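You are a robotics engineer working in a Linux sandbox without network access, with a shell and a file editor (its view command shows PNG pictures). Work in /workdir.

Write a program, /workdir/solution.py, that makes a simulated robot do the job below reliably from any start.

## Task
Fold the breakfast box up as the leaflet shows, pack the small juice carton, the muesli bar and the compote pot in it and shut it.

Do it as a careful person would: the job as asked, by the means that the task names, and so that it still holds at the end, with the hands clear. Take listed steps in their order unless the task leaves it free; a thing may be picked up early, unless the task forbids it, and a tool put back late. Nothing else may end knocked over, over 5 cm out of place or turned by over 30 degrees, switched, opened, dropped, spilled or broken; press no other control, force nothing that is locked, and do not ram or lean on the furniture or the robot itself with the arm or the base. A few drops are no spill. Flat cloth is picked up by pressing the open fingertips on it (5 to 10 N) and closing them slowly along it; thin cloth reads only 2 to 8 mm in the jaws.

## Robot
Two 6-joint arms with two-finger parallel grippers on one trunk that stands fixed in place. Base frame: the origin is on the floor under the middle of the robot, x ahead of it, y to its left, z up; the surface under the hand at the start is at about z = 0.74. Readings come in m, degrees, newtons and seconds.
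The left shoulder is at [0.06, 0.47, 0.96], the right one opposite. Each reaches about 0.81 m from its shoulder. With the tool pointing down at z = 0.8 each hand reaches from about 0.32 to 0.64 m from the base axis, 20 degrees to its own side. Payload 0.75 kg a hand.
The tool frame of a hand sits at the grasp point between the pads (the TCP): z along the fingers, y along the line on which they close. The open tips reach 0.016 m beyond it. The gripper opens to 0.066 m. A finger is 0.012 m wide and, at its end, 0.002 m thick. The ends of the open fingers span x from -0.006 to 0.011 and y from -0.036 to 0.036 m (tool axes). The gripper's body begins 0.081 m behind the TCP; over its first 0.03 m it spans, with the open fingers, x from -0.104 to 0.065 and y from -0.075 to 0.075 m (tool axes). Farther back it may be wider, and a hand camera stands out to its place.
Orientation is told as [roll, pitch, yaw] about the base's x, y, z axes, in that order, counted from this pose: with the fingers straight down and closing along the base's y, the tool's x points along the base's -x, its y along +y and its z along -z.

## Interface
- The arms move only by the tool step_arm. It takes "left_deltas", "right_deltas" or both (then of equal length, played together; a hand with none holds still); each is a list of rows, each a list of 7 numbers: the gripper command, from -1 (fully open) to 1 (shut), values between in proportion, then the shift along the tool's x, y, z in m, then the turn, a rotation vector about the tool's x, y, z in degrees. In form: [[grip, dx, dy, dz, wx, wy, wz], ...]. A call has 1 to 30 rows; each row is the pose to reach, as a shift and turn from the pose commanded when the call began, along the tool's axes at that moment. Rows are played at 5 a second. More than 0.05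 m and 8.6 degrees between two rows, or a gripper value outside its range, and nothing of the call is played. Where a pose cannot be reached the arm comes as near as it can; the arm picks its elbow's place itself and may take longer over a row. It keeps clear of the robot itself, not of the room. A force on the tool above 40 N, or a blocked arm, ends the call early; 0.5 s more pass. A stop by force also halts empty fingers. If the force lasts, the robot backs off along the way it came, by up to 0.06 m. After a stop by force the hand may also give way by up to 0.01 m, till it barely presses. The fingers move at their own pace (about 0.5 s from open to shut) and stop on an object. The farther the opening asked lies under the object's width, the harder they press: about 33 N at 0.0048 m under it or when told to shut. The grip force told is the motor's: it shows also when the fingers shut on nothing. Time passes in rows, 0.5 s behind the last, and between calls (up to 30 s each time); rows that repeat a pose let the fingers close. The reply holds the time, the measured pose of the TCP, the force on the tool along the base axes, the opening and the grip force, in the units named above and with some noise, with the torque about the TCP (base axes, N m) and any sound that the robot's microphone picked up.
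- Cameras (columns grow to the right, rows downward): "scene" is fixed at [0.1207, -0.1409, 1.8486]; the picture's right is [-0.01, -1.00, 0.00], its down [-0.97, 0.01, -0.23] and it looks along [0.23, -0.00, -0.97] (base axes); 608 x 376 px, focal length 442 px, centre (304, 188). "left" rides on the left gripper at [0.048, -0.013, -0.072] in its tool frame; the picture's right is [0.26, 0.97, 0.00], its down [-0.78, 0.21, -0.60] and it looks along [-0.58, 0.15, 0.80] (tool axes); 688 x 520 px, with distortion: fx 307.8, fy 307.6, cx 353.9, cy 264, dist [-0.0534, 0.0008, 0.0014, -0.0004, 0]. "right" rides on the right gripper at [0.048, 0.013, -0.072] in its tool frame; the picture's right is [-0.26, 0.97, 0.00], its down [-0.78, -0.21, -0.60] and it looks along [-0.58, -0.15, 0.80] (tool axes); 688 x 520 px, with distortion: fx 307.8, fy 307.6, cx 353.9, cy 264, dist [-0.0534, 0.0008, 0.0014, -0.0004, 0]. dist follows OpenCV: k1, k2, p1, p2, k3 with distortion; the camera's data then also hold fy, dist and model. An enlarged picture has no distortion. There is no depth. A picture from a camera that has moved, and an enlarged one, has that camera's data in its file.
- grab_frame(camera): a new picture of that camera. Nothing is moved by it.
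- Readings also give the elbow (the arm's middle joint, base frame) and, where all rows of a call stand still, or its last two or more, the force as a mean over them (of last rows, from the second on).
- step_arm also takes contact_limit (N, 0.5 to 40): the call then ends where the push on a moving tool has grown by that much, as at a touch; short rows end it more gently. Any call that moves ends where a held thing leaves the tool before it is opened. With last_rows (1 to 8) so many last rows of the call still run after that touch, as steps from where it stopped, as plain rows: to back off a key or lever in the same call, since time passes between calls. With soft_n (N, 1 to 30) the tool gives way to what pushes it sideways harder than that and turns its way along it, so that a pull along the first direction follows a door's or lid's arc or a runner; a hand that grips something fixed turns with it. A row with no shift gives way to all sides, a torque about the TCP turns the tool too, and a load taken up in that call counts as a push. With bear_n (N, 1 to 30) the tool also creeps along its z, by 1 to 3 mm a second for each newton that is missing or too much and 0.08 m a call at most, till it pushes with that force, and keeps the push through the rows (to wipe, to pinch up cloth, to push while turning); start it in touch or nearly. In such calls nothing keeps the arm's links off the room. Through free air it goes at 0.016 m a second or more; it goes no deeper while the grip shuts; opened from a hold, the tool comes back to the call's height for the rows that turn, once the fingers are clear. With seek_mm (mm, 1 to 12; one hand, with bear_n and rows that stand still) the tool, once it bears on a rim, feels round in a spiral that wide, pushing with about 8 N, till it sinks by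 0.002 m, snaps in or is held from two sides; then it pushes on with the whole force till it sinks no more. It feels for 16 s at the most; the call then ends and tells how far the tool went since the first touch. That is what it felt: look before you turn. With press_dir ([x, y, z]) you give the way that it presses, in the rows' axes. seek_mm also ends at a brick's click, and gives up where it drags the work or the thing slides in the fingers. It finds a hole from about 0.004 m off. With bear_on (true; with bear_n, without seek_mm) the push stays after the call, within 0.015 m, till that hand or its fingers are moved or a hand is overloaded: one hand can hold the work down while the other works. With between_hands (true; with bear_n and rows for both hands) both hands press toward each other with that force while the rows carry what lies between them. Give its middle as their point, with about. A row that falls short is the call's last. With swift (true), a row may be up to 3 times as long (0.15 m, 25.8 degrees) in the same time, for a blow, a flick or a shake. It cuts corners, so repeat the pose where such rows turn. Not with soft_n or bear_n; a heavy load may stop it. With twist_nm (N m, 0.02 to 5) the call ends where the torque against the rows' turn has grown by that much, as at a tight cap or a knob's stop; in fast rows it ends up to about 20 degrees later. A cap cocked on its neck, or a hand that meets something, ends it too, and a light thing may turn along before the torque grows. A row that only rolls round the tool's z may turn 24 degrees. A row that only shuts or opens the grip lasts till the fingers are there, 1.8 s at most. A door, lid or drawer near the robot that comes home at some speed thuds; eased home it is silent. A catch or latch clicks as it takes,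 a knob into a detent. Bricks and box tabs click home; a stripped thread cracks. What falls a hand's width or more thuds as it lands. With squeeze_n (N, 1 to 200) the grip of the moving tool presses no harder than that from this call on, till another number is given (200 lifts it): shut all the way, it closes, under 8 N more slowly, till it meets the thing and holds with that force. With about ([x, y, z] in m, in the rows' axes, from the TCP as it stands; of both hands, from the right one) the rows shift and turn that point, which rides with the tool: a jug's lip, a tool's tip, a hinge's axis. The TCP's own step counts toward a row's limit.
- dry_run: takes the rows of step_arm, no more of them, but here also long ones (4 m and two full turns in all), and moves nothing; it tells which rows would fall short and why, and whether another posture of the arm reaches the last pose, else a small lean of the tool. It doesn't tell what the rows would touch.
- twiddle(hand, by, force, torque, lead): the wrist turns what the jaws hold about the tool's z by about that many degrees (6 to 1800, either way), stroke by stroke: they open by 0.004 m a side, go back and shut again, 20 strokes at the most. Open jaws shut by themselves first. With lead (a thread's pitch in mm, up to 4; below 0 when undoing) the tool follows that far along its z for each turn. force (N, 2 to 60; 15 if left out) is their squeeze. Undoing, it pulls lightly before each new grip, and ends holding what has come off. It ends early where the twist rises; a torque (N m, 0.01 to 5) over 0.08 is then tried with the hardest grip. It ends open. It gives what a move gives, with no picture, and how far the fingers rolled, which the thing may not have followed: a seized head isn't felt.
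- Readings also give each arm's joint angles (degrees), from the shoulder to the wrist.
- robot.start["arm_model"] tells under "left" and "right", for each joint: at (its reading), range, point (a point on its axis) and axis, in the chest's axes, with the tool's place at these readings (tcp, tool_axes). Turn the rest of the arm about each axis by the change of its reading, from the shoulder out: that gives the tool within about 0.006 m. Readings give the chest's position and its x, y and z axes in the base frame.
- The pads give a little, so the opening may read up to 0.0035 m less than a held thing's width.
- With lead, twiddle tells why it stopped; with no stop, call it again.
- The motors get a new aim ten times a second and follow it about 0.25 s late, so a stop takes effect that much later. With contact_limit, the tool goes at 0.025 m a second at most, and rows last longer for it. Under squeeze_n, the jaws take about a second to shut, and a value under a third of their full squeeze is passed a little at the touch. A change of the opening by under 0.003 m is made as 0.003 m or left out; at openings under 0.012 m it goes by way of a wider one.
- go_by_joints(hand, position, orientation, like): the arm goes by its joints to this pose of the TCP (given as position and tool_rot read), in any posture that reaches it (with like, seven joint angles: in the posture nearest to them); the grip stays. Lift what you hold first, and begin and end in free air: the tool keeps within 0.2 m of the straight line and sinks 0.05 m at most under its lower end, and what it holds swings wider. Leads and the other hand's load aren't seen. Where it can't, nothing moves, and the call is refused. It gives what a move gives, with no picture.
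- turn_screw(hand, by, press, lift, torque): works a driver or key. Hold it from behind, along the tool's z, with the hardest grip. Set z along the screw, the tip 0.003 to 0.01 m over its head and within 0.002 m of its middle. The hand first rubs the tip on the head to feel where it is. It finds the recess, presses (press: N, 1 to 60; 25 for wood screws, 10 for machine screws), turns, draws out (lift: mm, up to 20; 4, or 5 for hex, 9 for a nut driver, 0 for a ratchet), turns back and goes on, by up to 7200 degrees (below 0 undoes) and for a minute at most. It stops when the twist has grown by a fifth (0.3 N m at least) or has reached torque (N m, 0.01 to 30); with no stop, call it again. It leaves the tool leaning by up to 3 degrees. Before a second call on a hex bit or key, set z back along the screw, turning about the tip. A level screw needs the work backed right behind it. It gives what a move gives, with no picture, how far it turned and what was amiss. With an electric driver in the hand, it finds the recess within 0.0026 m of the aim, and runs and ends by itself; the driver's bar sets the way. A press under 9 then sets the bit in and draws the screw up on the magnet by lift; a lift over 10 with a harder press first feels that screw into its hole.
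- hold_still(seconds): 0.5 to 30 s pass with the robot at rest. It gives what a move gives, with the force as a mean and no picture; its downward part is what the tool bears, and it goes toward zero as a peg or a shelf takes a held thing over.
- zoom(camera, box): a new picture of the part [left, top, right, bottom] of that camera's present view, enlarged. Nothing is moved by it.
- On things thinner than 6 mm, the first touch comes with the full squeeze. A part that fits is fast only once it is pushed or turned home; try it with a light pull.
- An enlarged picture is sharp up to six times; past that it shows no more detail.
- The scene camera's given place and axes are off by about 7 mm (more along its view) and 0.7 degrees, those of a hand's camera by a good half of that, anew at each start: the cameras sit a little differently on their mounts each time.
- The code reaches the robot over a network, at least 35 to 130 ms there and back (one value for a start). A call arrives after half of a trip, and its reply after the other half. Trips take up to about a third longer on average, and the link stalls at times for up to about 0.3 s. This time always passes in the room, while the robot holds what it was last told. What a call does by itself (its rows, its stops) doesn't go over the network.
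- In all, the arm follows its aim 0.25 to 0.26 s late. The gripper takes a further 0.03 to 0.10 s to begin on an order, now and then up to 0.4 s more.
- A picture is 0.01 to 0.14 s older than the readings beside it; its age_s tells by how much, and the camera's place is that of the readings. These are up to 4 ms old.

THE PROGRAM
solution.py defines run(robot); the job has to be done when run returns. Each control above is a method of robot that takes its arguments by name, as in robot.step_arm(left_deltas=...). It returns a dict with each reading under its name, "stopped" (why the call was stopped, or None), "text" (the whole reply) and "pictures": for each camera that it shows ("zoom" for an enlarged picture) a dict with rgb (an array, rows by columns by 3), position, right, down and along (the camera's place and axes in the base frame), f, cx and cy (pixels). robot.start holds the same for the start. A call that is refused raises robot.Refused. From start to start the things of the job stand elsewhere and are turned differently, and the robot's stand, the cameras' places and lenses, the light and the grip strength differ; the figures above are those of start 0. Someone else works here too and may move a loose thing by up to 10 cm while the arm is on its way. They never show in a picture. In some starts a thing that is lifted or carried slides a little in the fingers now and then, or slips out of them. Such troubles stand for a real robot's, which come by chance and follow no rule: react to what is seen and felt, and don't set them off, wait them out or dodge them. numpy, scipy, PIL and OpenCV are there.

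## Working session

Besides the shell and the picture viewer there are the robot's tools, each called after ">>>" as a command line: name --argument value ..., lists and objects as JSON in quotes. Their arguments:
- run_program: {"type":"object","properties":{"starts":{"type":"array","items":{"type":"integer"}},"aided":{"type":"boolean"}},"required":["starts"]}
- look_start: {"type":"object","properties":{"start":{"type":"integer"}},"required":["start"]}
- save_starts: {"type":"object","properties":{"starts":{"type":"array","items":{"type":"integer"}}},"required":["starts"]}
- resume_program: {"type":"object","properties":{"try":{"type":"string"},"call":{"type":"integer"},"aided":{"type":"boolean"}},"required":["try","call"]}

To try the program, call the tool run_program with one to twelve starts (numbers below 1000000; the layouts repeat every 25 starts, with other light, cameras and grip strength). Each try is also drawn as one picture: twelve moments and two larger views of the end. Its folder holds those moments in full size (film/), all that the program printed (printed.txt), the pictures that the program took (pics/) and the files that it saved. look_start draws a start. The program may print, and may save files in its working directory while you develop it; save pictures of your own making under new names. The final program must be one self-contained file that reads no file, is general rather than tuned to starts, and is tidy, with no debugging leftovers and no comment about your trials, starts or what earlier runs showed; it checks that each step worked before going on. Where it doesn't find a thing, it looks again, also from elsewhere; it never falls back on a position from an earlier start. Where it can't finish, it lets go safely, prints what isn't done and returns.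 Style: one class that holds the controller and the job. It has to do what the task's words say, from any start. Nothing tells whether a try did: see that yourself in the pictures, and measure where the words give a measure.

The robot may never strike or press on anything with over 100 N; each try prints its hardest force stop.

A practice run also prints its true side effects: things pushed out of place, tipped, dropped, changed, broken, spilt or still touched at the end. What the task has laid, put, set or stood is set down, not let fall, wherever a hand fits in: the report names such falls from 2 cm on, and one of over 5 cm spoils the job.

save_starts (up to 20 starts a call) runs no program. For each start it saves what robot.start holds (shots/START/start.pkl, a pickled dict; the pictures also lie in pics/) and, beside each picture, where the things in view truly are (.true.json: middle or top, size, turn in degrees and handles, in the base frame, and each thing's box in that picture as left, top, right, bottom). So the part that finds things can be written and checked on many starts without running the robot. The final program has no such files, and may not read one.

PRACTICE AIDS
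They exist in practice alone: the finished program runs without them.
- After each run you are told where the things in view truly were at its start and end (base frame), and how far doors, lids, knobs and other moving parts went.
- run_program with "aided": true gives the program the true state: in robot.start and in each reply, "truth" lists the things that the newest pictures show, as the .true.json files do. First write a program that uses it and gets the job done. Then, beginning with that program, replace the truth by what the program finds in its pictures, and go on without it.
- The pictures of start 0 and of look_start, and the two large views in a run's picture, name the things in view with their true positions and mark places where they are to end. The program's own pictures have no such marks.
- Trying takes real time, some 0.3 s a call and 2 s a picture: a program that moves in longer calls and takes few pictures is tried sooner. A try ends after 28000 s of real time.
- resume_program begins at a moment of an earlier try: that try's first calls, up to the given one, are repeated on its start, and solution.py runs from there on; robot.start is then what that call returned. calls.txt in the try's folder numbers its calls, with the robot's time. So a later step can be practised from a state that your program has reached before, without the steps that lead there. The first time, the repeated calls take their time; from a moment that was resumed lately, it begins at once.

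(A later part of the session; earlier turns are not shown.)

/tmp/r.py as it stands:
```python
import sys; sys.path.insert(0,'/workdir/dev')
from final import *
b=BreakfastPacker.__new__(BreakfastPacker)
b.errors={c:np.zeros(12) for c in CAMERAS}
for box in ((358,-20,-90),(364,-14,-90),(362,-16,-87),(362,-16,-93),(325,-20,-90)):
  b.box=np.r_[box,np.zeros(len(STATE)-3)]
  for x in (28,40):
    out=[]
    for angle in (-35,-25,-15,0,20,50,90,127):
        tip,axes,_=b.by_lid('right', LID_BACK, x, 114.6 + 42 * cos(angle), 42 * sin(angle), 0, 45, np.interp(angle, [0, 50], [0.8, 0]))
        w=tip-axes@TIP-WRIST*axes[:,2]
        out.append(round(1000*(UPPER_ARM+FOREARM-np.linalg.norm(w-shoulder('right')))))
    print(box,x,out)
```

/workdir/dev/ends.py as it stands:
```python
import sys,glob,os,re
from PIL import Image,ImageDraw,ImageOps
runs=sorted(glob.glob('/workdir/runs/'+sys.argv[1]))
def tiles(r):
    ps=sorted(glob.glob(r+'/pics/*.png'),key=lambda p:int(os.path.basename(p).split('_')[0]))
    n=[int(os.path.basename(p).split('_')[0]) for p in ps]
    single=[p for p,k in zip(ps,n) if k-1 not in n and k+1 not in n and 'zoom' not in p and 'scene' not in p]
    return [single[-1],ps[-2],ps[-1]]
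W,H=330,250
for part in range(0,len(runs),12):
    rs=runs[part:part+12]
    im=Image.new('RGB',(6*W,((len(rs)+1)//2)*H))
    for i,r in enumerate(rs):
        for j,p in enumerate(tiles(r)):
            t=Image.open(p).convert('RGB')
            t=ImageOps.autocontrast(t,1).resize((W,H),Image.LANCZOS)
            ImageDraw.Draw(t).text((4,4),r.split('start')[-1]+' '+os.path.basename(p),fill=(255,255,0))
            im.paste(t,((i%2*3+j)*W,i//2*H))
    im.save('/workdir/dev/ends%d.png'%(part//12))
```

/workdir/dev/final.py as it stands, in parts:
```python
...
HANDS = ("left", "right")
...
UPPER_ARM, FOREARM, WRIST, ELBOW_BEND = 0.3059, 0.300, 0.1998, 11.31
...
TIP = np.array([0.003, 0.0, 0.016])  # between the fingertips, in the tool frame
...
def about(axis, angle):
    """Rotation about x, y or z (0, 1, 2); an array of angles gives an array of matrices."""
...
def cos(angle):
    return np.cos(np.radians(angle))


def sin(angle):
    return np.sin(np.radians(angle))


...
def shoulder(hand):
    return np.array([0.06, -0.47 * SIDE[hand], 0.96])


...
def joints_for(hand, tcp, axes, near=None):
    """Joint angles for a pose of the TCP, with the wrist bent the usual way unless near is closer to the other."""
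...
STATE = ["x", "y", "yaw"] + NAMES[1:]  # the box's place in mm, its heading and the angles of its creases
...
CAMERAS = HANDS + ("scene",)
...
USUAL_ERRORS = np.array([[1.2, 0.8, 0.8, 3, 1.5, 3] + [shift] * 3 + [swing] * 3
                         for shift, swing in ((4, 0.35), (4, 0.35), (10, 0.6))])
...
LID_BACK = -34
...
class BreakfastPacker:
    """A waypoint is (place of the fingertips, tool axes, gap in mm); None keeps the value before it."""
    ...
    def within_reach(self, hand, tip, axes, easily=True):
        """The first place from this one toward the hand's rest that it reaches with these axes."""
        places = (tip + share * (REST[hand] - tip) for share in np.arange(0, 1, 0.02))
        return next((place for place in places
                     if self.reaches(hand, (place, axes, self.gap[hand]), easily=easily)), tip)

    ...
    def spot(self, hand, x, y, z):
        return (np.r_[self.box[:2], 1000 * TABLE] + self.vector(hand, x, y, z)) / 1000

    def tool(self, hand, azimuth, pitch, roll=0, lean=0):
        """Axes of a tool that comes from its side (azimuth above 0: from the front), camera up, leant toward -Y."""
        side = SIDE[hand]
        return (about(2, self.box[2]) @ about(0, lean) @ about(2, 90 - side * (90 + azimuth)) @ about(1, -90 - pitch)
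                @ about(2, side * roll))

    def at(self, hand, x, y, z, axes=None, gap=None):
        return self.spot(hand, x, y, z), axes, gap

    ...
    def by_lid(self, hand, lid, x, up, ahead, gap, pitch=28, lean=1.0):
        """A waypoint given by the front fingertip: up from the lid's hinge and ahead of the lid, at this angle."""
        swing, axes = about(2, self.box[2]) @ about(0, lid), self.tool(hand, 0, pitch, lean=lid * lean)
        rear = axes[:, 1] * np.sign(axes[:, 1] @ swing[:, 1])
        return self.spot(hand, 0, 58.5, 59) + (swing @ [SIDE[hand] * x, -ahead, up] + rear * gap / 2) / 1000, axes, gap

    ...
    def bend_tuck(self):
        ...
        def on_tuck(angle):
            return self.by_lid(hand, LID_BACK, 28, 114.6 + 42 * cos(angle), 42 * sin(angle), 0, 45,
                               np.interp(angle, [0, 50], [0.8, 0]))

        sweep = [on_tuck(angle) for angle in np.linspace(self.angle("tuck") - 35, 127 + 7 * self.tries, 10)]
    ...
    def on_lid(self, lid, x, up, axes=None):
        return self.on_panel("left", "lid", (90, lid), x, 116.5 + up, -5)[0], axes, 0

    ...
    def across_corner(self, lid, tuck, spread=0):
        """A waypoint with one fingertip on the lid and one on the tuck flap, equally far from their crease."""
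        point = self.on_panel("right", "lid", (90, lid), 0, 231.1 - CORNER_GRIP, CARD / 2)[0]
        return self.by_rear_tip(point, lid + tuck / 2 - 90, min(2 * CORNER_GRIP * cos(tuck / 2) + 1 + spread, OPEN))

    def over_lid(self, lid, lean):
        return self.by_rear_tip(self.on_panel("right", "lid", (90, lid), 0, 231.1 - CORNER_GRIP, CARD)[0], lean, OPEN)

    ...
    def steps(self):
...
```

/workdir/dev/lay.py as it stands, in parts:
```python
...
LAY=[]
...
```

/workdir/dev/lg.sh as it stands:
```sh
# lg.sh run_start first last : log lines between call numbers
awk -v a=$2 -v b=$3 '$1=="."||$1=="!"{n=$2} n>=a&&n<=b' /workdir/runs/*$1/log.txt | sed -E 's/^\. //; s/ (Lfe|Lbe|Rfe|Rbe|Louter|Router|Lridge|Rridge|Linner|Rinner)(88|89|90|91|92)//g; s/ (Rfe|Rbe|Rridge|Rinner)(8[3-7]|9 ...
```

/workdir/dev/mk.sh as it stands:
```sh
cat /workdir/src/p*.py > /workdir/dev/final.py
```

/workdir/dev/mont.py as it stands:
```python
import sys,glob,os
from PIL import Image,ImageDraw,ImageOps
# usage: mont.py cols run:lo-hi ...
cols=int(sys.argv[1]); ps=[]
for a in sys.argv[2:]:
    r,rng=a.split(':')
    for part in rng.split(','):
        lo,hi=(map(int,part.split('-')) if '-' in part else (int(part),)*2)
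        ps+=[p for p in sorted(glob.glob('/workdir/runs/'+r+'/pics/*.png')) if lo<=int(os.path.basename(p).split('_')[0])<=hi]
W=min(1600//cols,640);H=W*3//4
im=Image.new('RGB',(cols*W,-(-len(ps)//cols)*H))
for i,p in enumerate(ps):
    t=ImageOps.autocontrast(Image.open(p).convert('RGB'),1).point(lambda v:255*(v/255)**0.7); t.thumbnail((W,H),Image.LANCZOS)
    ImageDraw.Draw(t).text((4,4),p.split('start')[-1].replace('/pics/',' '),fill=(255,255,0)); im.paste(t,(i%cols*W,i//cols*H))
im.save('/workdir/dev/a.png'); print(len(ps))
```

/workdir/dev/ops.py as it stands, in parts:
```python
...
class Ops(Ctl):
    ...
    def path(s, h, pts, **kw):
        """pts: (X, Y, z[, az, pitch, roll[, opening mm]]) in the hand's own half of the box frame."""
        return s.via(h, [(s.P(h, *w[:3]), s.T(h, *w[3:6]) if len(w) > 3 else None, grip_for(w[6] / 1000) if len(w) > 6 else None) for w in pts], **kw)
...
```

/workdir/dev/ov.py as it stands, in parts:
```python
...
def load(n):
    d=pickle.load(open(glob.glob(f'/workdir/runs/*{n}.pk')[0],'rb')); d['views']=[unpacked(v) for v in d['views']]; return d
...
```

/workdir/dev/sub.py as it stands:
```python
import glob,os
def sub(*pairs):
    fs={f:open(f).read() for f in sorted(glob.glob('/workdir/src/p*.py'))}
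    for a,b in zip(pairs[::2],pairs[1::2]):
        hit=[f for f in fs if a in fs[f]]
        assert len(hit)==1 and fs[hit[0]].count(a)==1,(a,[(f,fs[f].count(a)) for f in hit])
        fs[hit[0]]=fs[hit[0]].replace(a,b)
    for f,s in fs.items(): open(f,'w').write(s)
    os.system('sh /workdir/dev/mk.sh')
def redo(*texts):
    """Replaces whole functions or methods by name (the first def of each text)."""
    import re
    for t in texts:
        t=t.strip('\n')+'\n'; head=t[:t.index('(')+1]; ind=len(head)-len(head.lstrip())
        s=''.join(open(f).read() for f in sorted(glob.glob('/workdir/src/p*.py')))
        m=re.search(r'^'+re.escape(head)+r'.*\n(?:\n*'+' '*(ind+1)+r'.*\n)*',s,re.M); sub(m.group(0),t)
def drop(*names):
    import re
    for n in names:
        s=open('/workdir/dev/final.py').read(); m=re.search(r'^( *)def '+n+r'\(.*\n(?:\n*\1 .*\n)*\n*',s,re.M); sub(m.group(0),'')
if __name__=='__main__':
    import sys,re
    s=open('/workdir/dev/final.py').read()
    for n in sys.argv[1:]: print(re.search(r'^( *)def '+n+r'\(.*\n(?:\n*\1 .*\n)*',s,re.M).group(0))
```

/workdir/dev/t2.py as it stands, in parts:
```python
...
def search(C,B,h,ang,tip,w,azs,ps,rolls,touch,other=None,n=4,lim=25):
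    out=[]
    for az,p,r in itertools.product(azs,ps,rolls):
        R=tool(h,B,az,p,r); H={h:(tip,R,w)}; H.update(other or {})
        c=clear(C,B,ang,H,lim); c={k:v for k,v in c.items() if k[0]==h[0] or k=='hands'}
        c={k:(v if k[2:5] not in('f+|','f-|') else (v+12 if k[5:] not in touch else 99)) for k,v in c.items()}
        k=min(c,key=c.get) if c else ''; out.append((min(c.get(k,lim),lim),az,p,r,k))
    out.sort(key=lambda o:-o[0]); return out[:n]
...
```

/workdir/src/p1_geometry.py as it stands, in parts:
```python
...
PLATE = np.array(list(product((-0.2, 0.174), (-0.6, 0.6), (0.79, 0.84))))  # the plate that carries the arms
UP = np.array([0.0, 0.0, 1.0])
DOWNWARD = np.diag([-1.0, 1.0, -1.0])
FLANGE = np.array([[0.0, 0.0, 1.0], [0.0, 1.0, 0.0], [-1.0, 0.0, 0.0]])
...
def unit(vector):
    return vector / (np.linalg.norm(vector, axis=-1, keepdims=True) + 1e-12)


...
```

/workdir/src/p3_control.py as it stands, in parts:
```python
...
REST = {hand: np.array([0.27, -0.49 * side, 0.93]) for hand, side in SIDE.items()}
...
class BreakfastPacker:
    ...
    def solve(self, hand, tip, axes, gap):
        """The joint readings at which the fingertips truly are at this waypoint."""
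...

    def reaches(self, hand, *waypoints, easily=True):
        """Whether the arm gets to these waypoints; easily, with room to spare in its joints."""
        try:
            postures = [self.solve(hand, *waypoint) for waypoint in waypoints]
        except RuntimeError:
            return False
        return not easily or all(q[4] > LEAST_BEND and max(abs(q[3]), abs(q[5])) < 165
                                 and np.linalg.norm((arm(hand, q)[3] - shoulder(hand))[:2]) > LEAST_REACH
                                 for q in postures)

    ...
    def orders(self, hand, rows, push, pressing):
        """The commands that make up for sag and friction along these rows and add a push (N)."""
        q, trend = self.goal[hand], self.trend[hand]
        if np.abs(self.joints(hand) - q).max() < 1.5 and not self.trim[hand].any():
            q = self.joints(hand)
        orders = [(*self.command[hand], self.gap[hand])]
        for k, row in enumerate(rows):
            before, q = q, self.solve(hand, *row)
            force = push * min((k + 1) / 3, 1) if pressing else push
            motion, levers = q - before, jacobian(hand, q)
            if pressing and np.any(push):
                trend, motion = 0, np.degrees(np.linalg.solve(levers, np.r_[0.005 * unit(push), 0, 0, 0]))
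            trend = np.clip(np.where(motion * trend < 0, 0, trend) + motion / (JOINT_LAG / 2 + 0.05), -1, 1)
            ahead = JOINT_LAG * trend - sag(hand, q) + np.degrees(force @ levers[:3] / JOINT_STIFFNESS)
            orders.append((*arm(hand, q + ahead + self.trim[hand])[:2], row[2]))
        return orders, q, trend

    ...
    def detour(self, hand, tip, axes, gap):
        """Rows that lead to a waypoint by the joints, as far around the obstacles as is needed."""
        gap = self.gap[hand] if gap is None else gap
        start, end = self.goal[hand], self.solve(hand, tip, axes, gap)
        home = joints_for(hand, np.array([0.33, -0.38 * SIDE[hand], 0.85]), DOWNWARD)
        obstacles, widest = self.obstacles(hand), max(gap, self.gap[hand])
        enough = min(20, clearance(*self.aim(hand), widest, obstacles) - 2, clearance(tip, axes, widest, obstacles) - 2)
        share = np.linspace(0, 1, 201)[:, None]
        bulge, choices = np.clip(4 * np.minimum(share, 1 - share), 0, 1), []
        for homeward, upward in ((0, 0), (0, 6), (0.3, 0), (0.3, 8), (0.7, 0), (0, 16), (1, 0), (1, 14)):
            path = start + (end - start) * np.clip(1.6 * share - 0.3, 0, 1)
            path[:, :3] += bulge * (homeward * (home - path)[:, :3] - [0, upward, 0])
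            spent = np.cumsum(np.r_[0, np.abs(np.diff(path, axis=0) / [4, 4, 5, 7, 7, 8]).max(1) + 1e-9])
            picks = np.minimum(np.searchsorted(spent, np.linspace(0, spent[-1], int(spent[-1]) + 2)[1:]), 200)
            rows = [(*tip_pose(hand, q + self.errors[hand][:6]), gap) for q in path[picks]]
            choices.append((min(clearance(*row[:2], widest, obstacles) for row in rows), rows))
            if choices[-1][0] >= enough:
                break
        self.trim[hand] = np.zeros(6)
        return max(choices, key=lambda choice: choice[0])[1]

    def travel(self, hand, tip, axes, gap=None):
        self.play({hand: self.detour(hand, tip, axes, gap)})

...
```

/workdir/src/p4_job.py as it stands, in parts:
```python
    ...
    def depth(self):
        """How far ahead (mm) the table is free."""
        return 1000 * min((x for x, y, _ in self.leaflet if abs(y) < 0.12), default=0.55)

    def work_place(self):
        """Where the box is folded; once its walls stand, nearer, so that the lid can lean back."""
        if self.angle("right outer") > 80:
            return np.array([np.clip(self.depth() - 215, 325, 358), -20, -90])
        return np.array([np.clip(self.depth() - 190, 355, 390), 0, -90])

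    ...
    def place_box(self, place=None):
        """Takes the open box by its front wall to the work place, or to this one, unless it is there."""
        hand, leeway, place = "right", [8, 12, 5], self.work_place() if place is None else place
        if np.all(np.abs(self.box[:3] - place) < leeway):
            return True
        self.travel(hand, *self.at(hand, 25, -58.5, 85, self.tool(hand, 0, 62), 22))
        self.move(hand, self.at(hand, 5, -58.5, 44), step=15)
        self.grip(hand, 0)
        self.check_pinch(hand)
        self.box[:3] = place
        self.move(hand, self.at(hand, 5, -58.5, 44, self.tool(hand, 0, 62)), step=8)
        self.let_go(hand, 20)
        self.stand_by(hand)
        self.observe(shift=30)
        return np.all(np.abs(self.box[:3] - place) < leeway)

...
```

View /workdir/dev/a.png

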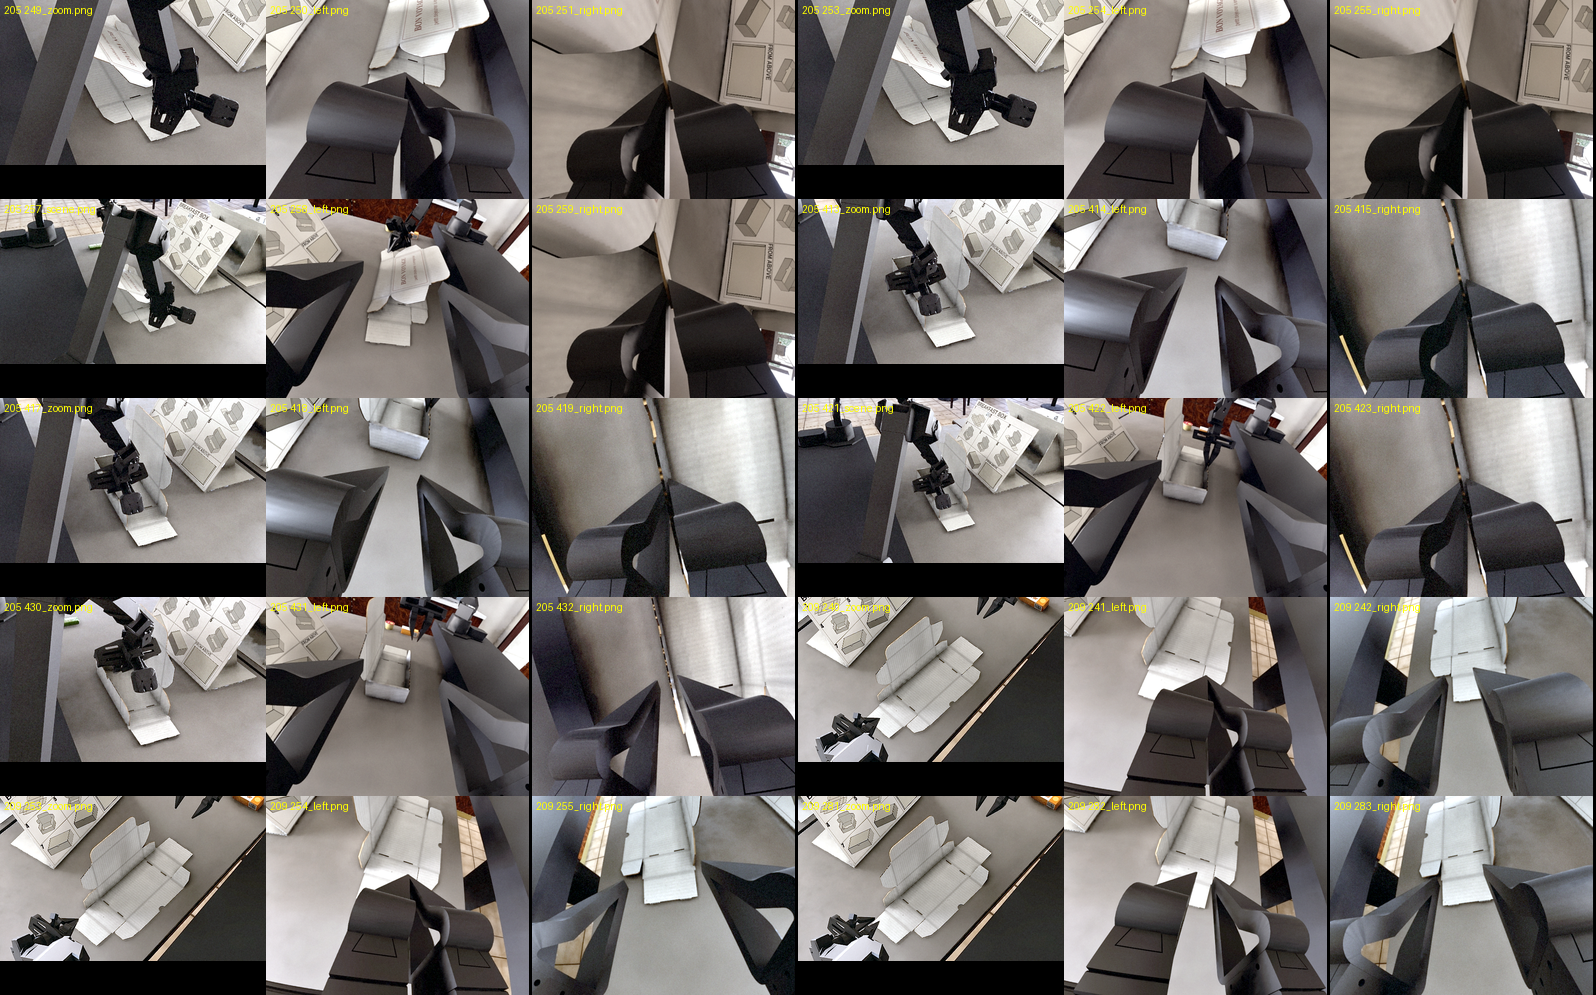

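```bash
cd /workdir/dev && cat > /tmp/e.py <<'EOF'
from sub import *
sub('''            return self.by_lid(hand, LID_BACK, 28, 114.6 + 42 * cos(angle), 42 * sin(angle), 0, 45,
                               np.interp(angle, [0, 50], [0.8, 0]))
''','''            tip, axes, gap = self.by_lid(hand, LID_BACK, 28, 114.6 + 42 * cos(angle), 42 * sin(angle), 0, 45,
                                         np.interp(angle, [0, 50], [0.7, 0]))
            return self.within_reach(hand, tip, axes, easily=False), axes, gap
''')
EOF
PYTHONPATH=. python /tmp/e.py; sed -i 's/\[0.8, 0\]/[0.7, 0]/; s/(28,40)/(28,)/' /tmp/r.py; python /tmp/r.py
cat > dry2.py <<'EOF'
"""Dry run with the box pose scattered at each observation: finds thin reach margins."""
from dry import *
import collections
rng=np.random.default_rng(int(sys.argv[1]))
class Noisy(Dry):
    def observe(s,*a,**k):
        super().observe(*a,**k)
        if s.noisy and not np.array_equal(s.box[:3],getattr(s,'last',None)):
            s.box[:3]+=rng.uniform(-1,1,3)*[10,10,5]; s.last=s.box[:3].copy()
    def play(s,*a,**k): BreakfastPacker.play(s,*a,**k)
    def detour(s,*a): return BreakfastPacker.detour(s,*a)
    def attempt(s,step,*a): s.near={}; s.tries=0; return step(*a)
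bad=collections.Counter(); t=time.time(); n=0
while time.time()-t<float(sys.argv[2]):
    k=rng.integers(25); import dry; dry.LEAF=rng.uniform(0.535,0.67)
    r=SimpleNamespace(start=pickle.load(open(f'/workdir/shots/{k}/start.pkl','rb')),Refused=KeyError); s=Noisy(r); s.lay=LAY[k]; s.noisy=False; n+=1
    for i,st in enumerate(s.steps()):
        s.noisy=i>4
        try: s.attempt(*st[1:])
        except RuntimeError as e:
            fr=[f for f in traceback.extract_tb(e.__traceback__) if f.filename.endswith('final.py') and f.name not in('move','travel','shift','move_fork','press','play','orders','solve','joints_for','detour')][-1]
            bad[(st[0],fr.name,fr.lineno,str(e))]+=1; print(k,st[0],fr.name,fr.lineno,e,s.box[:3].round(),flush=True); break
        if i==0:
            for h in HANDS: s.errors[h][:6]=rng.normal(size=6)*USUAL_ERRORS[0,:6]
print(n,'runs')
EOF
(OMP_NUM_THREADS=1 python dry2.py 1 480 > /tmp/d1.txt 2>&1 &); OMP_NUM_THREADS=1 python dry2.py 2 480; sleep 15; cat /tmp/d1.txt
```

```text
(358, -20, -90) 28 [14, 16, 19, 25, 54, 102, 124, 135]
(364, -14, -90) 28 [6, 8, 11, 17, 46, 94, 116, 127]
(362, -16, -87) 28 [-5, -3, 0, 6, 36, 85, 109, 120]
(362, -16, -93) 28 [23, 25, 27, 33, 61, 107, 129, 140]
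(325, -20, -90) 28 [43, 45, 48, 53, 81, 128, 150, 161]
20 shut the lid tuck_in 1737 a place is out of the right hand's reach [364.  -8. -89.]
11 shut the lid tuck_in 1737 a place is out of the right hand's reach [363. -11. -92.]
23 pack the bar pack 1269 a pose is beyond the left arm's joints [351. -29. -89.]
11 fold up the front wall take_ear 1389 the right hand would meet the table or the robot [354.   4. -92.]
5 shut the lid tuck_in 1729 a pose is beyond the left arm's joints [366. -18. -91.]
10 fold up the front wall take_ear 1383 the right hand would meet the table or the robot [353.   6. -94.]
6 bend the lid's flaps hold_lid 1600 a pose is beyond the left arm's joints [366. -26. -93.]
5 pack the bar pack 1269 a pose is beyond the left arm's joints [350. -19. -85.]
20 pack the bar pack 1269 a pose is beyond the left arm's joints [351. -15. -87.]
21 shut the lid tuck_in 1729 a place is out of the left hand's reach [366. -24. -95.]
20 bend the lid's flaps hold_lid 1600 a pose is beyond the left arm's joints [362. -11. -94.]
3 shut the lid tuck_in 1737 a place is out of the right hand's reach [364. -11. -89.]
10 bend the lid's flaps hold_lid 1600 a pose is beyond the left arm's joints [367. -20. -94.]
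24 shut the lid tuck_in 1737 a place is out of the right hand's reach [363. -13. -91.]
17 fold up the back wall fold_wall 1407 the right hand would meet the table or the robot [ 333.   -7. -123.]
9 shut the lid tuck_in 1737 a place is out of the right hand's reach [360.  -7. -94.]
10 fold up the front wall take_ear 1389 the right hand would meet the table or the robot [348.   9. -91.]
15 shut the lid tuck_in 1737 a place is out of the right hand's reach [354.  -8. -87.]
10 bend the lid's flaps hold_lid 1600 a pose is beyond the left arm's joints [359. -19. -94.]
7 bend the lid's flaps hold_lid 1600 a pose is beyond the left arm's joints [359. -27. -93.]
11 shut the lid tuck_in 1737 a place is out of the right hand's reach [363. -12. -90.]
17 fold up the back wall take_ear 1383 the right hand would meet the table or the robot [ 335.   -3. -128.]
20 shut the lid tuck_in 1737 a place is out of the right hand's reach [362. -18. -87.]
7 shut the lid tuck_in 1729 a pose is beyond the left arm's joints [361. -23. -92.]
9 shut the lid tuck_in 1737 a place is out of the right hand's reach [363. -16. -89.]
7 shut the lid tuck_in 1729 a pose is beyond the left arm's joints [364. -24. -94.]
8 shut the lid tuck_in 1737 a place is out of the right hand's reach [362.  -5. -88.]
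14 pack the bar pack 1269 a pose is beyond the left arm's joints [362. -22. -86.]
16 pack the bar pack 1269 a pose is beyond the left arm's joints [350. -16. -87.]
3 fold in the left front ear fold_ear 1482 the left hand would meet the table or the robot [361.   3. -87.]
23 fold up the front wall take_ear 1383 the right hand would meet the table or the robot [347.   6. -92.]
4 bend the lid's flaps hold_lid 1600 a pose is beyond the left arm's joints [360. -23. -94.]
22 bend the lid's flaps hold_lid 1600 a pose is beyond the left arm's joints [359. -28. -93.]
6 bend the lid's flaps hold_lid 1600 a pose is beyond the left arm's joints [363. -14. -93.]
0 fold up the front wall take_ear 1389 the right hand would meet the table or the robot [363.  -2. -94.]
5 shut the lid tuck_in 1729 a pose is beyond the left arm's joints [357. -16. -94.]
17 bend the lid's flaps hold_lid 1600 a pose is beyond the left arm's joints [355. -23. -95.]
2 shut the lid tuck_in 1737 a place is out of the right hand's reach [358. -11. -88.]
5 fold up the front wall take_ear 1389 the right hand would meet the table or the robot [346.   6. -89.]
6 shut the lid tuck_in 1729 a pose is beyond the left arm's joints [369.  -8. -94.]
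15 bend the lid's flaps hold_lid 1600 a pose is beyond the left arm's joints [362. -27. -92.]
16 shut the lid tuck_in 1737 a place is out of the right hand's reach [365. -19. -86.]
14 fold in the right front ear fold_ear 1482 the right hand would meet the table or the robot [362.  -0. -93.]
12 bend the lid's flaps hold_lid 1600 a pose is beyond the left arm's joints [367. -25. -94.]
16 shut the lid tuck_in 1737 a place is out of the right hand's reach [364. -16. -90.]
0 bend the lid's flaps hold_lid 1600 a pose is beyond the left arm's joints [367. -20. -93.]
24 shut the lid tuck_in 1729 a pose is beyond the left arm's joints [366. -16. -92.]
0 shut the lid tuck_in 1737 a place is out of the right hand's reach [366. -12. -89.]
2 fold in the left front ear fold_ear 1482 the left hand would meet the table or the robot [364. -10. -85.]
21 shut the lid tuck_in 1737 a place is out of the right hand's reach [366. -25. -86.]
17 fold up the back wall fold_wall 1407 the right hand would meet the table or the robot [ 324.    5. -124.]
22 shut the lid tuck_in 1737 a place is out of the right hand's reach [370. -12. -91.]
17 shut the lid tuck_in 1737 a place is out of the right hand's reach [364. -12. -92.]
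11 fold up the front wall take_ear 1389 the right hand would meet the table or the robot [360.   4. -93.]
11 shut the lid tuck_in 1737 a place is out of the right hand's reach [366. -23. -88.]
16 shut the lid tuck_in 1729 a pose is beyond the left arm's joints [366. -13. -93.]
4 shut the lid tuck_in 1737 a place is out of the right hand's reach [361. -12. -91.]
89 runs
11 bend the lid's flaps hold_lid 1600 a pose is beyond the left arm's joints [367. -20. -94.]
12 pack the bar pack 1269 a pose is beyond the left arm's joints [353. -30. -89.]
17 fold up the back wall take_ear 1383 the right hand would meet the table or the robot [ 321.   -5. -124.]
4 fold in the right front ear fold_ear 1482 the right hand would meet the table or the robot [354.  -0. -93.]
17 fold up the back wall take_ear 1383 the right hand would meet the table or the robot [ 325.    7. -128.]
18 pack the bar pack 1268 a pose is beyond the left arm's joints [356. -21. -86.]
4 shut the lid tuck_in 1737 a place is out of the right hand's reach [361. -11. -92.]
24 pack the bar pack 1268 a pose is beyond the left arm's joints [324. -18. -87.]
18 shut the lid tuck_in 1729 a pose is beyond the left arm's joints [365. -17. -93.]
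8 shut the lid tuck_in 1729 a pose is beyond the left arm's joints [364. -21. -92.]
11 bend the lid's flaps hold_lid 1600 a pose is beyond the left arm's joints [356. -19. -93.]
3 shut the lid tuck_in 1737 a place is out of the right hand's reach [356.  -6. -92.]
6 shut the lid tuck_in 1737 a place is out of the right hand's reach [359. -14. -86.]
17 fold up the back wall take_ear 1383 the right hand would meet the table or the robot [ 327.    4. -129.]
21 shut the lid tuck_in 1737 a place is out of the right hand's reach [362. -16. -88.]
12 shut the lid tuck_in 1737 a place is out of the right hand's reach [364. -10. -90.]
16 pack the bar pack 1269 a pose is beyond the left arm's joints [360. -29. -89.]
21 bend the lid's flaps hold_lid 1600 a pose is beyond the left arm's joints [347. -30. -95.]
18 bend the lid's flaps hold_lid 1600 a pose is beyond the left arm's joints [366. -20. -94.]
2 bend the lid's flaps hold_lid 1600 a pose is beyond the left arm's joints [366. -22. -95.]
23 fold up the front wall take_ear 1383 the right hand would meet the table or the robot [363.  -3. -95.]
15 pack the bar pack 1268 a pose is beyond the left arm's joints [333. -13. -86.]
10 bend the lid's flaps hold_lid 1600 a pose is beyond the left arm's joints [364. -29. -93.]
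21 bend the lid's flaps hold_lid 1600 a pose is beyond the left arm's joints [365. -24. -93.]
16 shut the lid tuck_in 1729 a pose is beyond the left arm's joints [368. -18. -91.]
6 pack the bar pack 1268 a pose is beyond the left arm's joints [355. -13. -85.]
2 shut the lid tuck_in 1737 a place is out of the right hand's reach [366. -19. -88.]
6 bend the lid's flaps hold_lid 1600 a pose is beyond the left arm's joints [366. -18. -93.]
22 bend the lid's flaps hold_lid 1600 a pose is beyond the left arm's joints [364. -26. -95.]
4 bend the lid's flaps hold_lid 1600 a pose is beyond the left arm's joints [364. -30. -93.]
19 fold in the right front ear fold_ear 1482 the right hand would meet the table or the robot [356.  -6. -94.]
7 shut the lid tuck_in 1729 a pose is beyond the left arm's joints [354. -23. -94.]
18 pack the bar pack 1269 a pose is beyond the left arm's joints [352. -18. -89.]
10 shut the lid tuck_in 1737 a place is out of the right hand's reach [369. -22. -90.]
11 shut the lid tuck_in 1737 a place is out of the right hand's reach [354.  -9. -89.]
19 fold up the front wall fold_wall 1432 a pose is beyond the left arm's joints [360.   2. -86.]
12 fold up the front wall take_ear 1383 the right hand would meet the table or the robot [358.  -6. -95.]
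23 shut the lid tuck_in 1737 a place is out of the right hand's reach [363. -16. -88.]
12 fold in the right front ear fold_ear 1482 the right hand would meet the table or the robot [362.   1. -93.]
23 shut the lid tuck_in 1729 a pose is beyond the left arm's joints [365. -18. -92.]
16 shut the lid tuck_in 1729 a pose is beyond the left arm's joints [353. -14. -94.]
16 fold in the left front ear fold_ear 1482 the left hand would meet the table or the robot [346.   5. -89.]
15 fold in the right front ear fold_ear 1482 the right hand would meet the table or the robot [367.  -8. -95.]
11 bend the lid's flaps hold_lid 1600 a pose is beyond the left arm's joints [366. -13. -94.]
3 bend the lid's flaps hold_lid 1600 a pose is beyond the left arm's joints [362. -26. -94.]
10 shut the lid tuck_in 1737 a place is out of the right hand's reach [359.  -6. -85.]
8 fold up the front wall take_ear 1389 the right hand would meet the table or the robot [356.  -2. -92.]
12 shut the lid tuck_in 1737 a place is out of the right hand's reach [358. -12. -89.]
18 shut the lid tuck_in 1737 a place is out of the right hand's reach [363. -11. -86.]
23 bend the lid's flaps hold_lid 1600 a pose is beyond the left arm's joints [367. -15. -94.]
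13 fold in the right front ear fold_ear 1482 the right hand would meet the table or the robot [354.   9. -95.]
20 bend the lid's flaps hold_lid 1600 a pose is beyond the left arm's joints [363. -26. -94.]
1 pack the bar pack 1268 a pose is beyond the left arm's joints [365. -25. -86.]
5 shut the lid tuck_in 1737 a place is out of the right hand's reach [352. -11. -87.]
2 bend the lid's flaps hold_lid 1600 a pose is beyond the left arm's joints [357. -29. -93.]
1 shut the lid tuck_in 1737 a place is out of the right hand's reach [362. -13. -90.]
14 shut the lid tuck_in 1729 a pose is beyond the left arm's joints [359.  -6. -94.]
0 shut the lid tuck_in 1737 a place is out of the right hand's reach [370.  -7. -86.]
8 pack the bar pack 1269 a pose is beyond the left arm's joints [351. -19. -88.]
2 shut the lid tuck_in 1729 a pose is beyond the left arm's joints [369. -24. -90.]
18 shut the lid tuck_in 1737 a place is out of the right hand's reach [364. -11. -87.]
21 shut the lid tuck_in 1729 a pose is beyond the left arm's joints [363. -19. -93.]
89 runs
```

```bash
cd /workdir/dev; for l in 1268 1269 1383 1389 1432 1482 1600 1729 1737; do sed -n ${l}p final.py; done; sh lg.sh 080_start116 21 21 2>/dev/null | cut -c1-200 | head -5; grep -h -A400 '^# *21\|shut' ../runs/080_start116/log.txt | grep -E '^(O|#)' | cut -c1-260 | tail -8
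```

```text
        self.travel(hand, self.spot(hand, 250, -30, z + 80), axes)
        self.move(hand, self.at("right", x, -30, z + 80), self.at("right", x, 0.7 * y, z + 70))
        self.travel("right", way[0] + 0.025 * UP, axes, 24)
        self.move("right", *[(point, None, None) for point in way[1:]], step=10)
        self.move("left", on_wall(145, 20))
        self.travel(hand, *on_ear(min(first + 4, 30), 85))
            self.move(hand, *[self.by_lid(hand, angle, 72, 45, 0, 0) for angle in stages], step=12)
        self.travel("left", *self.at("left", -10, 85, 55, self.tool("left", -28, 35), 0))
        self.travel(hand, tip - 0.035 * axes[:, 2], axes, gap)
#21 shut  try 0 call 522 t 842
O 53 (356,-11,-92) front91 back90 lid-35 tuck64 Lfe90 Lbe88 Lwing93 Louter90 Lridge88 Linner92 Rfe90 Rbe90 Rwing91 Router90 Rridge96 Rinner84 share 0.47 u0.6 err (-1,2,0) ?lid
O 54 (356,-11,-92) front90 back91 lid39 tuck64 Lfe88 Lbe90 Lwing93 Louter90 Lridge88 Linner92 Rfe91 Rbe90 Rwing91 Router90 Rridge96 Rinner84 share 0.45 u0.6 err (0,2,0)
O 55 (354,-11,-92) front90 back91 lid39 tuck64 Lfe88 Lbe88 Lwing93 Louter90 Lridge88 Linner90 Rfe91 Rbe90 Rwing91 Router90 Rridge96 Rinner84 share 0.49 u0.8 err (0,1,0)
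O 56 (350,-13,-91) front89 back91 lid91 tuck89 Lfe88 Lbe88 Lwing93 Louter90 Lridge88 Linner92 Rfe91 Rbe90 Rwing91 Router90 Rridge96 Rinner84 share 0.45 u0.4 err (0,1,0)
```

```bash
cd /workdir/dev && cat > /tmp/st.py <<'EOF'
import glob,re
for r in sorted(glob.glob('/workdir/runs/079*')+glob.glob('/workdir/runs/080*')):
    st={};k=None
    for l in open(r+'/log.txt'):
        if l[0]=='#': k=int(l[1:].split()[0])
        if l[0]=='O' and k is not None: st.setdefault(k,[]).append(l)
    if 21 not in st: continue
    P=lambda l:re.search(r'\((.*?)\)',l).group(1)
    s=st[21][-2]
    print(r[-3:],'preFront',P(st[6][0]),'| Lear',P(st[7][-1]),'Rear',P(st[11][-1]),'| lid',P(st[15][0]),'| bar',P(st[17][0]),'| tuck',P(s),re.search(r'lid\S+ tuck\S+',s).group(0))
EOF
python /tmp/st.py; python sub.py headroom
```

```text
100 preFront 400,11,-91 | Lear 384,1,-90 Rear 387,-1,-90 | lid 388,2,-90 | bar 356,-23,-89 | tuck 355,-23,-88 lid38 tuck58
101 preFront 399,14,-91 | Lear 381,1,-89 Rear 382,1,-90 | lid 383,1,-90 | bar 353,-25,-89 | tuck 354,-25,-90 lid38 tuck62
102 preFront 410,19,-92 | Lear 392,0,-90 Rear 391,-1,-90 | lid 395,1,-90 | bar 358,-16,-90 | tuck 362,-15,-90 lid38 tuck63
103 preFront 403,7,-89 | Lear 391,1,-89 Rear 396,-2,-91 | lid 398,-2,-90 | bar 362,-23,-90 | tuck 365,-23,-90 lid39 tuck62
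105 preFront 397,10,-88 | Lear 390,-1,-91 Rear 390,-1,-91 | lid 391,1,-90 | bar 354,-21,-90 | tuck 355,-21,-91 lid38 tuck69
107 preFront 408,12,-91 | Lear 391,0,-90 Rear 392,0,-90 | lid 397,2,-90 | bar 357,-32,-89 | tuck 357,-16,-91 lid38 tuck61
108 preFront 400,13,-87 | Lear 389,0,-90 Rear 392,0,-90 | lid 392,2,-90 | bar 359,-19,-90 | tuck 360,-19,-91 lid39 tuck58
109 preFront 414,21,-93 | Lear 387,1,-90 Rear 390,-1,-90 | lid 392,1,-89 | bar 361,-19,-89 | tuck 361,-18,-89 lid39 tuck63
111 preFront 408,13,-91 | Lear 389,1,-90 Rear 393,0,-89 | lid 395,3,-89 | bar 359,-18,-89 | tuck 361,-19,-90 lid39 tuck59
112 preFront 396,15,-87 | Lear 390,1,-90 Rear 391,1,-90 | lid 396,2,-90 | bar 355,-27,-89 | tuck 356,-14,-91 lid39 tuck59
120 preFront 404,14,-90 | Lear 392,-3,-90 Rear 391,-1,-90 | lid 392,0,-90 | bar 360,-22,-89 | tuck 362,-22,-89 lid38 tuck59
104 preFront 404,12,-90 | Lear 391,-1,-90 Rear 392,-1,-90 | lid 392,0,-90 | bar 352,-31,-88 | tuck 359,-19,-89 lid38 tuck55
106 preFront 403,11,-91 | Lear 387,1,-90 Rear 390,0,-90 | lid 393,1,-90 | bar 349,-17,-92 | tuck 353,-16,-91 lid39 tuck62
110 preFront 404,18,-89 | Lear 391,1,-89 Rear 390,-2,-90 | lid 391,-1,-90 | bar 355,-22,-90 | tuck 351,-21,-89 lid39 tuck59
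113 preFront 405,12,-91 | Lear 391,0,-90 Rear 394,-2,-90 | lid 394,0,-89 | bar 356,-14,-90 | tuck 354,-14,-90 lid38 tuck65
115 preFront 409,14,-92 | Lear 389,1,-90 Rear 390,1,-90 | lid 389,1,-90 | bar 356,-18,-90 | tuck 356,-15,-90 lid38 tuck60
116 preFront 406,11,-90 | Lear 392,-2,-89 Rear 393,-1,-90 | lid 396,2,-89 | bar 355,-12,-90 | tuck 354,-11,-92 lid39 tuck64
117 preFront 407,17,-92 | Lear 388,0,-90 Rear 391,0,-91 | lid 392,1,-91 | bar 356,-19,-91 | tuck 354,-19,-91 lid39 tuck61
118 preFront 405,13,-90 | Lear 389,-2,-90 Rear 390,-2,-90 | lid 391,0,-90 | bar 356,-20,-90 | tuck 356,-19,-90 lid39 tuck62
121 preFront 407,13,-92 | Lear 390,1,-90 Rear 391,-1,-91 | lid 393,0,-90 | bar 359,-20,-91 | tuck 359,-20,-91 lid38 tuck61
123 preFront 411,19,-91 | Lear 390,2,-91 Rear 390,4,-91 | lid 393,5,-91 | bar 357,-13,-92 | tuck 356,-13,-91 lid39 tuck61
125 preFront 377,7,-86 | Lear 376,0,-90 Rear 378,0,-91 | lid 381,0,-90 | bar 351,-18,-91 | tuck 355,-14,-89 lid39 tuck61
130 preFront 407,9,-91 | Lear 389,-3,-90 Rear 391,-4,-91 | lid 393,-2,-90 | bar 358,-23,-90 | tuck 363,-21,-91 lid38 tuck60
def headroom(tip, axes, gap):
    """How far (mm) the hand keeps from the robot's plate and, its fingertips aside, from the table."""
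    pieces = hand_pieces(gap) @ axes.T + tip
    return 1000 * min(pieces[4:, :, 2].min() - TABLE - 0.003, (pieces - PLATE[-1])[..., ::2].max(2).min() - 0.003)
```

```bash
cd /workdir/dev && cat > /tmp/r.py <<'EOF'
import sys; sys.path.insert(0,'/workdir/dev')
from final import *
b=BreakfastPacker.__new__(BreakfastPacker)
b.errors={c:np.zeros(12) for c in CAMERAS}
def M(h,tip,axes,*a):
    w=tip-axes@TIP-WRIST*axes[:,2]
    m=round(1000*(UPPER_ARM+FOREARM-np.linalg.norm(w-shoulder(h))))
    return m if not J or m<1 else (m,joints_for(h,tip-axes@TIP,axes).round().astype(int).tolist())
for box in ((360,-15,-90),(365,-8,-88),(365,-23,-92),(350,-15,-90),(340,-15,-90)):
    J=box==(360,-15,-90)
    b.box=np.r_[box,np.zeros(len(STATE)-3)]
    out={}
    for lid,tuck in ((35,60),(38,55),(38,62),(39,69)):
        tip,axes,_=b.across_corner(lid,tuck); out[f'corner{lid},{tuck}']=M('right',tip-0.035*axes[:,2],axes),M('right',tip,axes)
    out['c55,116']=M('right',*b.across_corner(55,116)); out['c70']=M('right',*b.across_corner(70,112));out['over']=M('right',*b.over_lid(55,0))
    out['stop']=M('left',*b.at("left", -10, 85, 55, b.tool("left", -28, 35), 0))
    out['lid-68']=M('left',*b.by_lid('left',-68,72,45,0,0))
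    out['lower']=M('left',*b.on_lid(-55,60,100,b.tool("left", -8, 25, lean=-20)))
    for tilt in (-10,0,10):
        ax=b.tool('left',0,90,lean=20)@about(1,tilt); out[f'bar{tilt}']=M('left',b.spot('left',250,-30,92),ax),M('left',b.spot('left',32,-30,92),ax)
    print(box,out)
EOF
python /tmp/r.py
```

```text
(360, -15, -90) {'corner35,60': ((1, [48, 63, 16, 23, 114, -34]), (15, [50, 55, 37, 22, 101, -38])), 'corner38,55': ((5, [49, 58, 26, 22, 109, -35]), (19, [50, 54, 40, 22, 99, -38])), 'corner38,62': ((13, [50, 53, 35, 19, 102, -37]), (26, [51, 51, 45, 19, 94, -38])), 'corner39,69': ((24, [51, 48, 44, 15, 96, -37]), (35, [52, 48, 51, 15, 89, -38])), 'c55,116': (118, [67, 34, 84, -25, 51, -10]), 'c70': (140, [72, 36, 91, -47, 47, 12]), 'over': (83, [60, 38, 72, 2, 67, -31]), 'stop': (27, [36, 66, 45, 59, 72, 76]), 'lid-68': (56, [24, 65, 61, 81, 86, 124]), 'lower': (55, [25, 58, 61, 75, 73, 87]), 'bar-10': ((264, [54, 12, 123, -31, 47, 167]), (75, [68, 42, 69, -23, 72, 168])), 'bar0': ((293, [50, 7, 129, -28, 34, 162]), (109, [66, 35, 81, -22, 57, 167])), 'bar10': ((320, [45, 4, 135, -18, 21, 149]), (143, [64, 30, 92, -20, 42, 166]))}
(365, -8, -88) {'corner35,60': (-10, 4), 'corner38,55': (-6, 8), 'corner38,62': (2, 15), 'corner39,69': (14, 26), 'c55,116': 113, 'c70': 137, 'over': 75, 'stop': 34, 'lid-68': 65, 'lower': 64, 'bar-10': (268, 76), 'bar0': (298, 111), 'bar10': (325, 145)}
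(365, -23, -92) {'corner35,60': (6, 20), 'corner38,55': (10, 24), 'corner38,62': (17, 30), 'corner39,69': (28, 40), 'c55,116': 120, 'c70': 141, 'over': 86, 'stop': 10, 'lid-68': 38, 'lower': 36, 'bar-10': (253, 69), 'bar0': (281, 103), 'bar10': (306, 136)}
(350, -15, -90) {'corner35,60': (7, 21), 'corner38,55': (11, 25), 'corner38,62': (19, 32), 'corner39,69': (30, 41), 'c55,116': 122, 'c70': 143, 'over': 88, 'stop': 35, 'lid-68': 65, 'lower': 64, 'bar-10': (270, 79), 'bar0': (299, 113), 'bar10': (326, 147)}
(340, -15, -90) {'corner35,60': (13, 27), 'corner38,55': (17, 31), 'corner38,62': (25, 38), 'corner39,69': (36, 47), 'c55,116': 125, 'c70': 146, 'over': 93, 'stop': 43, 'lid-68': 74, 'lower': 73, 'bar-10': (275, 82), 'bar0': (305, 117), 'bar10': (333, 151)}
```

```bash
cd /workdir/dev && python - <<'EOF'
import pickle
m=pickle.load(open('/workdir/shots/0/start.pkl','rb'))['arm_model']['left']
js=m['joints'] if 'joints' in m else m
print([j['range'] for j in js] if isinstance(js,list) else js)
EOF
grep -n "def " wrap.py | cut -c1-110
cat > /tmp/e.py <<'EOF'
from sub import *
sub('''    def reaches(self, hand, *waypoints, easily=True):''','''    def solve_nearly(self, hand, tip, axes, gap):
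        """Like solve, but a waypoint that is just out of bounds gives way by some millimetres."""
        for give, way in product(np.arange(0, 0.016, 0.003), (unit(REST[hand] - tip), AHEAD, UP)):
            with suppress(RuntimeError):
                return self.solve(hand, tip + give * way, axes, gap)
        return self.solve(hand, tip, axes, gap)

    def reaches(self, hand, *waypoints, easily=True):''',
'''before, q = q, self.solve(hand, *row)''','''before, q = q, self.solve_nearly(hand, *row)''',
'''start, end = self.goal[hand], self.solve(hand, tip, axes, gap)''','''start, end = self.goal[hand], self.solve_nearly(hand, tip, axes, gap)''',
'''UP = np.array([0.0, 0.0, 1.0])
''','''AHEAD, UP = np.array([1.0, 0.0, 0.0]), np.array([0.0, 0.0, 1.0])
''',
'''        self.travel(hand, tip - 0.035 * axes[:, 2], axes, gap)
''','''        self.travel(hand, self.within_reach(hand, tip - 0.035 * axes[:, 2], axes, easily=False), axes, gap)
''',
'''hand, leeway, place = "right", [8, 12, 5],''','''hand, leeway, place = "right", [8, 12, 3.5],''')
EOF
PYTHONPATH=. python /tmp/e.py; python dry.py '[0,3,5]' 99 0.535 2>&1 | grep -E 'leaf' | cut -c1-200
```

```text
{'at': [65.03, 40.88, 0.0, 50.12, -0.01, 90.07, 64.72], 'range': [[-175.0, 175.0], [-104.0, 70.0], [0.0, 0.0], [2.0, 178.0], [-175.0, 175.0], [-105.0, 126.0], [-175.0, 175.0]], 'point': [[0.06, 0.47, -0.0481], [0.06, 0.47, 0.0], [0.06, 0.47, 0.0], [0.1619, 0.2512, 0.1879], [0.2463, 0.0699, 0.1844], [0.2885, -0.0207, 0.1826], [0.2877, -0.019, 0.0779]], 'axis': [[0.0, 0.0, -1.0], [0.9066, 0.4221, 0.0], [0.0, 0.0, 0.0], [0.9066, 0.4221, 0.0], [-0.422, 0.9064, 0.0175], [0.9066, 0.4221, 0.0001], [0.0078, -0.0169, 0.9998]], 'slides': [False, False, False, False, False, False, False], 'tcp': [0.287, -0.0174, -0.0171], 'tool_axes':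 [[-1.0, 0.0046, 0.007], [0.0047, 0.9998, 0.0169], [-0.007, 0.0169, -0.9998]]}
7:def crease(n): return n[14:].replace('lid wing','wing').replace('wall top','ridge').replace(' wall','').repl
8:def short(n): return n.replace('left ','L').replace('right ','R').replace('front ear','fe').replace('back ea
9:def ints(v): return '('+','.join(str(int(round(x))) for x in v)+')'
10:def text(st): return ints(st[:3])+' '+' '.join(f'{short(n)}{v:.0f}' for n,v in zip(STATE[3:],st[3:]) if abs
11:def packed(v): return dict({k:x for k,x in v.__dict__.items() if k not in('rgb','gray','maps','free')},rgb=
12:def unpacked(d):
19:    def __init__(s,robot,ck=None):
25:    def log(s,*a): print(*a,file=s.out,flush=True)
26:    def call(s,name,**kw):
33:    def truth(s):
40:    def full_truth(s,vis):
41:        def stale(): return [n for n in NAMES[1:] if not any(crease(k)==n and t['when']>=s.moved for k,t in
54:    def track(s,views,state,*a,**kw):
64:    def article(s,view,name,*a):
68:    def tends(s,views):
70:    def fit_errors(s,sightings):
72:    def drive(s,name,**kw):
75:    def note(s,hands,tag=''):
82:    def play(s,routes,pushes=None,*a,**kw):
85:    def detour(s,hand,tip,axes,gap):
89:    def grip(s,h,*a,**kw): super().grip(h,*a,**kw); s.note([h],'grip')
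90:    def steps(s): return list(super().steps())[s.first:s.until]
91:    def attempt(s,step,*a):
94:        def logged(*a):
101:def runner(until=99,resume=None,cls=Dev,**options):
102:    def run(robot):
  shut True 66s {'ltravel': (113, 1, 1), 'lleaf': -1, 'lbox': 1, 'rbox': 5}
0 sim 707s pics 125 cpu 13;   clear_goods True 64s {'juice0': (0.46, -0.46, 0, 0), 'pot1': (0.33, -0.52, 0, 0), 'ltravel': (-8, -8, -8), 'lleaf': -11, 'bar4': (0.33, 0.46, 0, 31)}
  shut True 66s {'ltravel': (113, 1, 1), 'lleaf': -1, 'lbox': 1, 'rbox': 5}
  shut True 66s {'ltravel': (113, 1, 1), 'lleaf': -1, 'lbox': 1, 'rbox': 5}
```

```bash
cd /workdir/dev && cat > /tmp/e.py <<'EOF'
from sub import *
redo('''
    def solve_nearly(self, hand, tip, axes, gap):
        """Like solve, but a waypoint that is just out of bounds gives way by some millimetres or degrees of roll."""
        ways = [(0, 1), (0, -1), (unit(REST[hand] - tip), 0), (AHEAD, 0), (UP, 0)]
        for give, (way, roll) in product(range(6), ways):
            with suppress(RuntimeError):
                return self.solve(hand, tip + 0.003 * give * way, axes @ about(2, give * roll), gap)
        raise RuntimeError(f"the {hand} hand cannot take a pose that is needed")
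''')
sub('np.clip(self.depth() - 190, 355, 390)','np.clip(self.depth() - 190, 368, 390)')
EOF
PYTHONPATH=. python /tmp/e.py; python dry.py '[0,5]' 99 0.535 2>&1 | grep -E 'leaf' | cut -c1-200;  sed -i 's/k=rng.integers(25)/k=rng.choice([i for i in range(25) if i!=17])/; s/\x27joints_for\x27,/\x27joints_for\x27,\x27solve_nearly\x27,/' dry2.py; (OMP_NUM_THREADS=1 python dry2.py 1 300 > /tmp/d1.txt 2>&1 &); OMP_NUM_THREADS=1 python dry2.py 2 300 | tail -20; sleep 15; tail -20 /tmp/d1.txt
```

```text
  shut True 66s {'ltravel': (113, 1, 1), 'lleaf': -1, 'lbox': 1, 'rbox': 5}
  shut True 66s {'ltravel': (113, 1, 1), 'lleaf': -1, 'lbox': 1, 'rbox': 5}
4 shut the lid tuck_in 1737 the left hand cannot take a pose that is needed [367. -15. -95.]
23 shut the lid tuck_in 1737 the left hand cannot take a pose that is needed [368. -25. -92.]
47 runs
9 fold up the back wall fold_wall 1415 the right hand cannot take a pose that is needed [ 322.   -5. -127.]
15 bend the lid's flaps hold_lid 1608 the left hand cannot take a pose that is needed [362. -28. -94.]
49 runs
```

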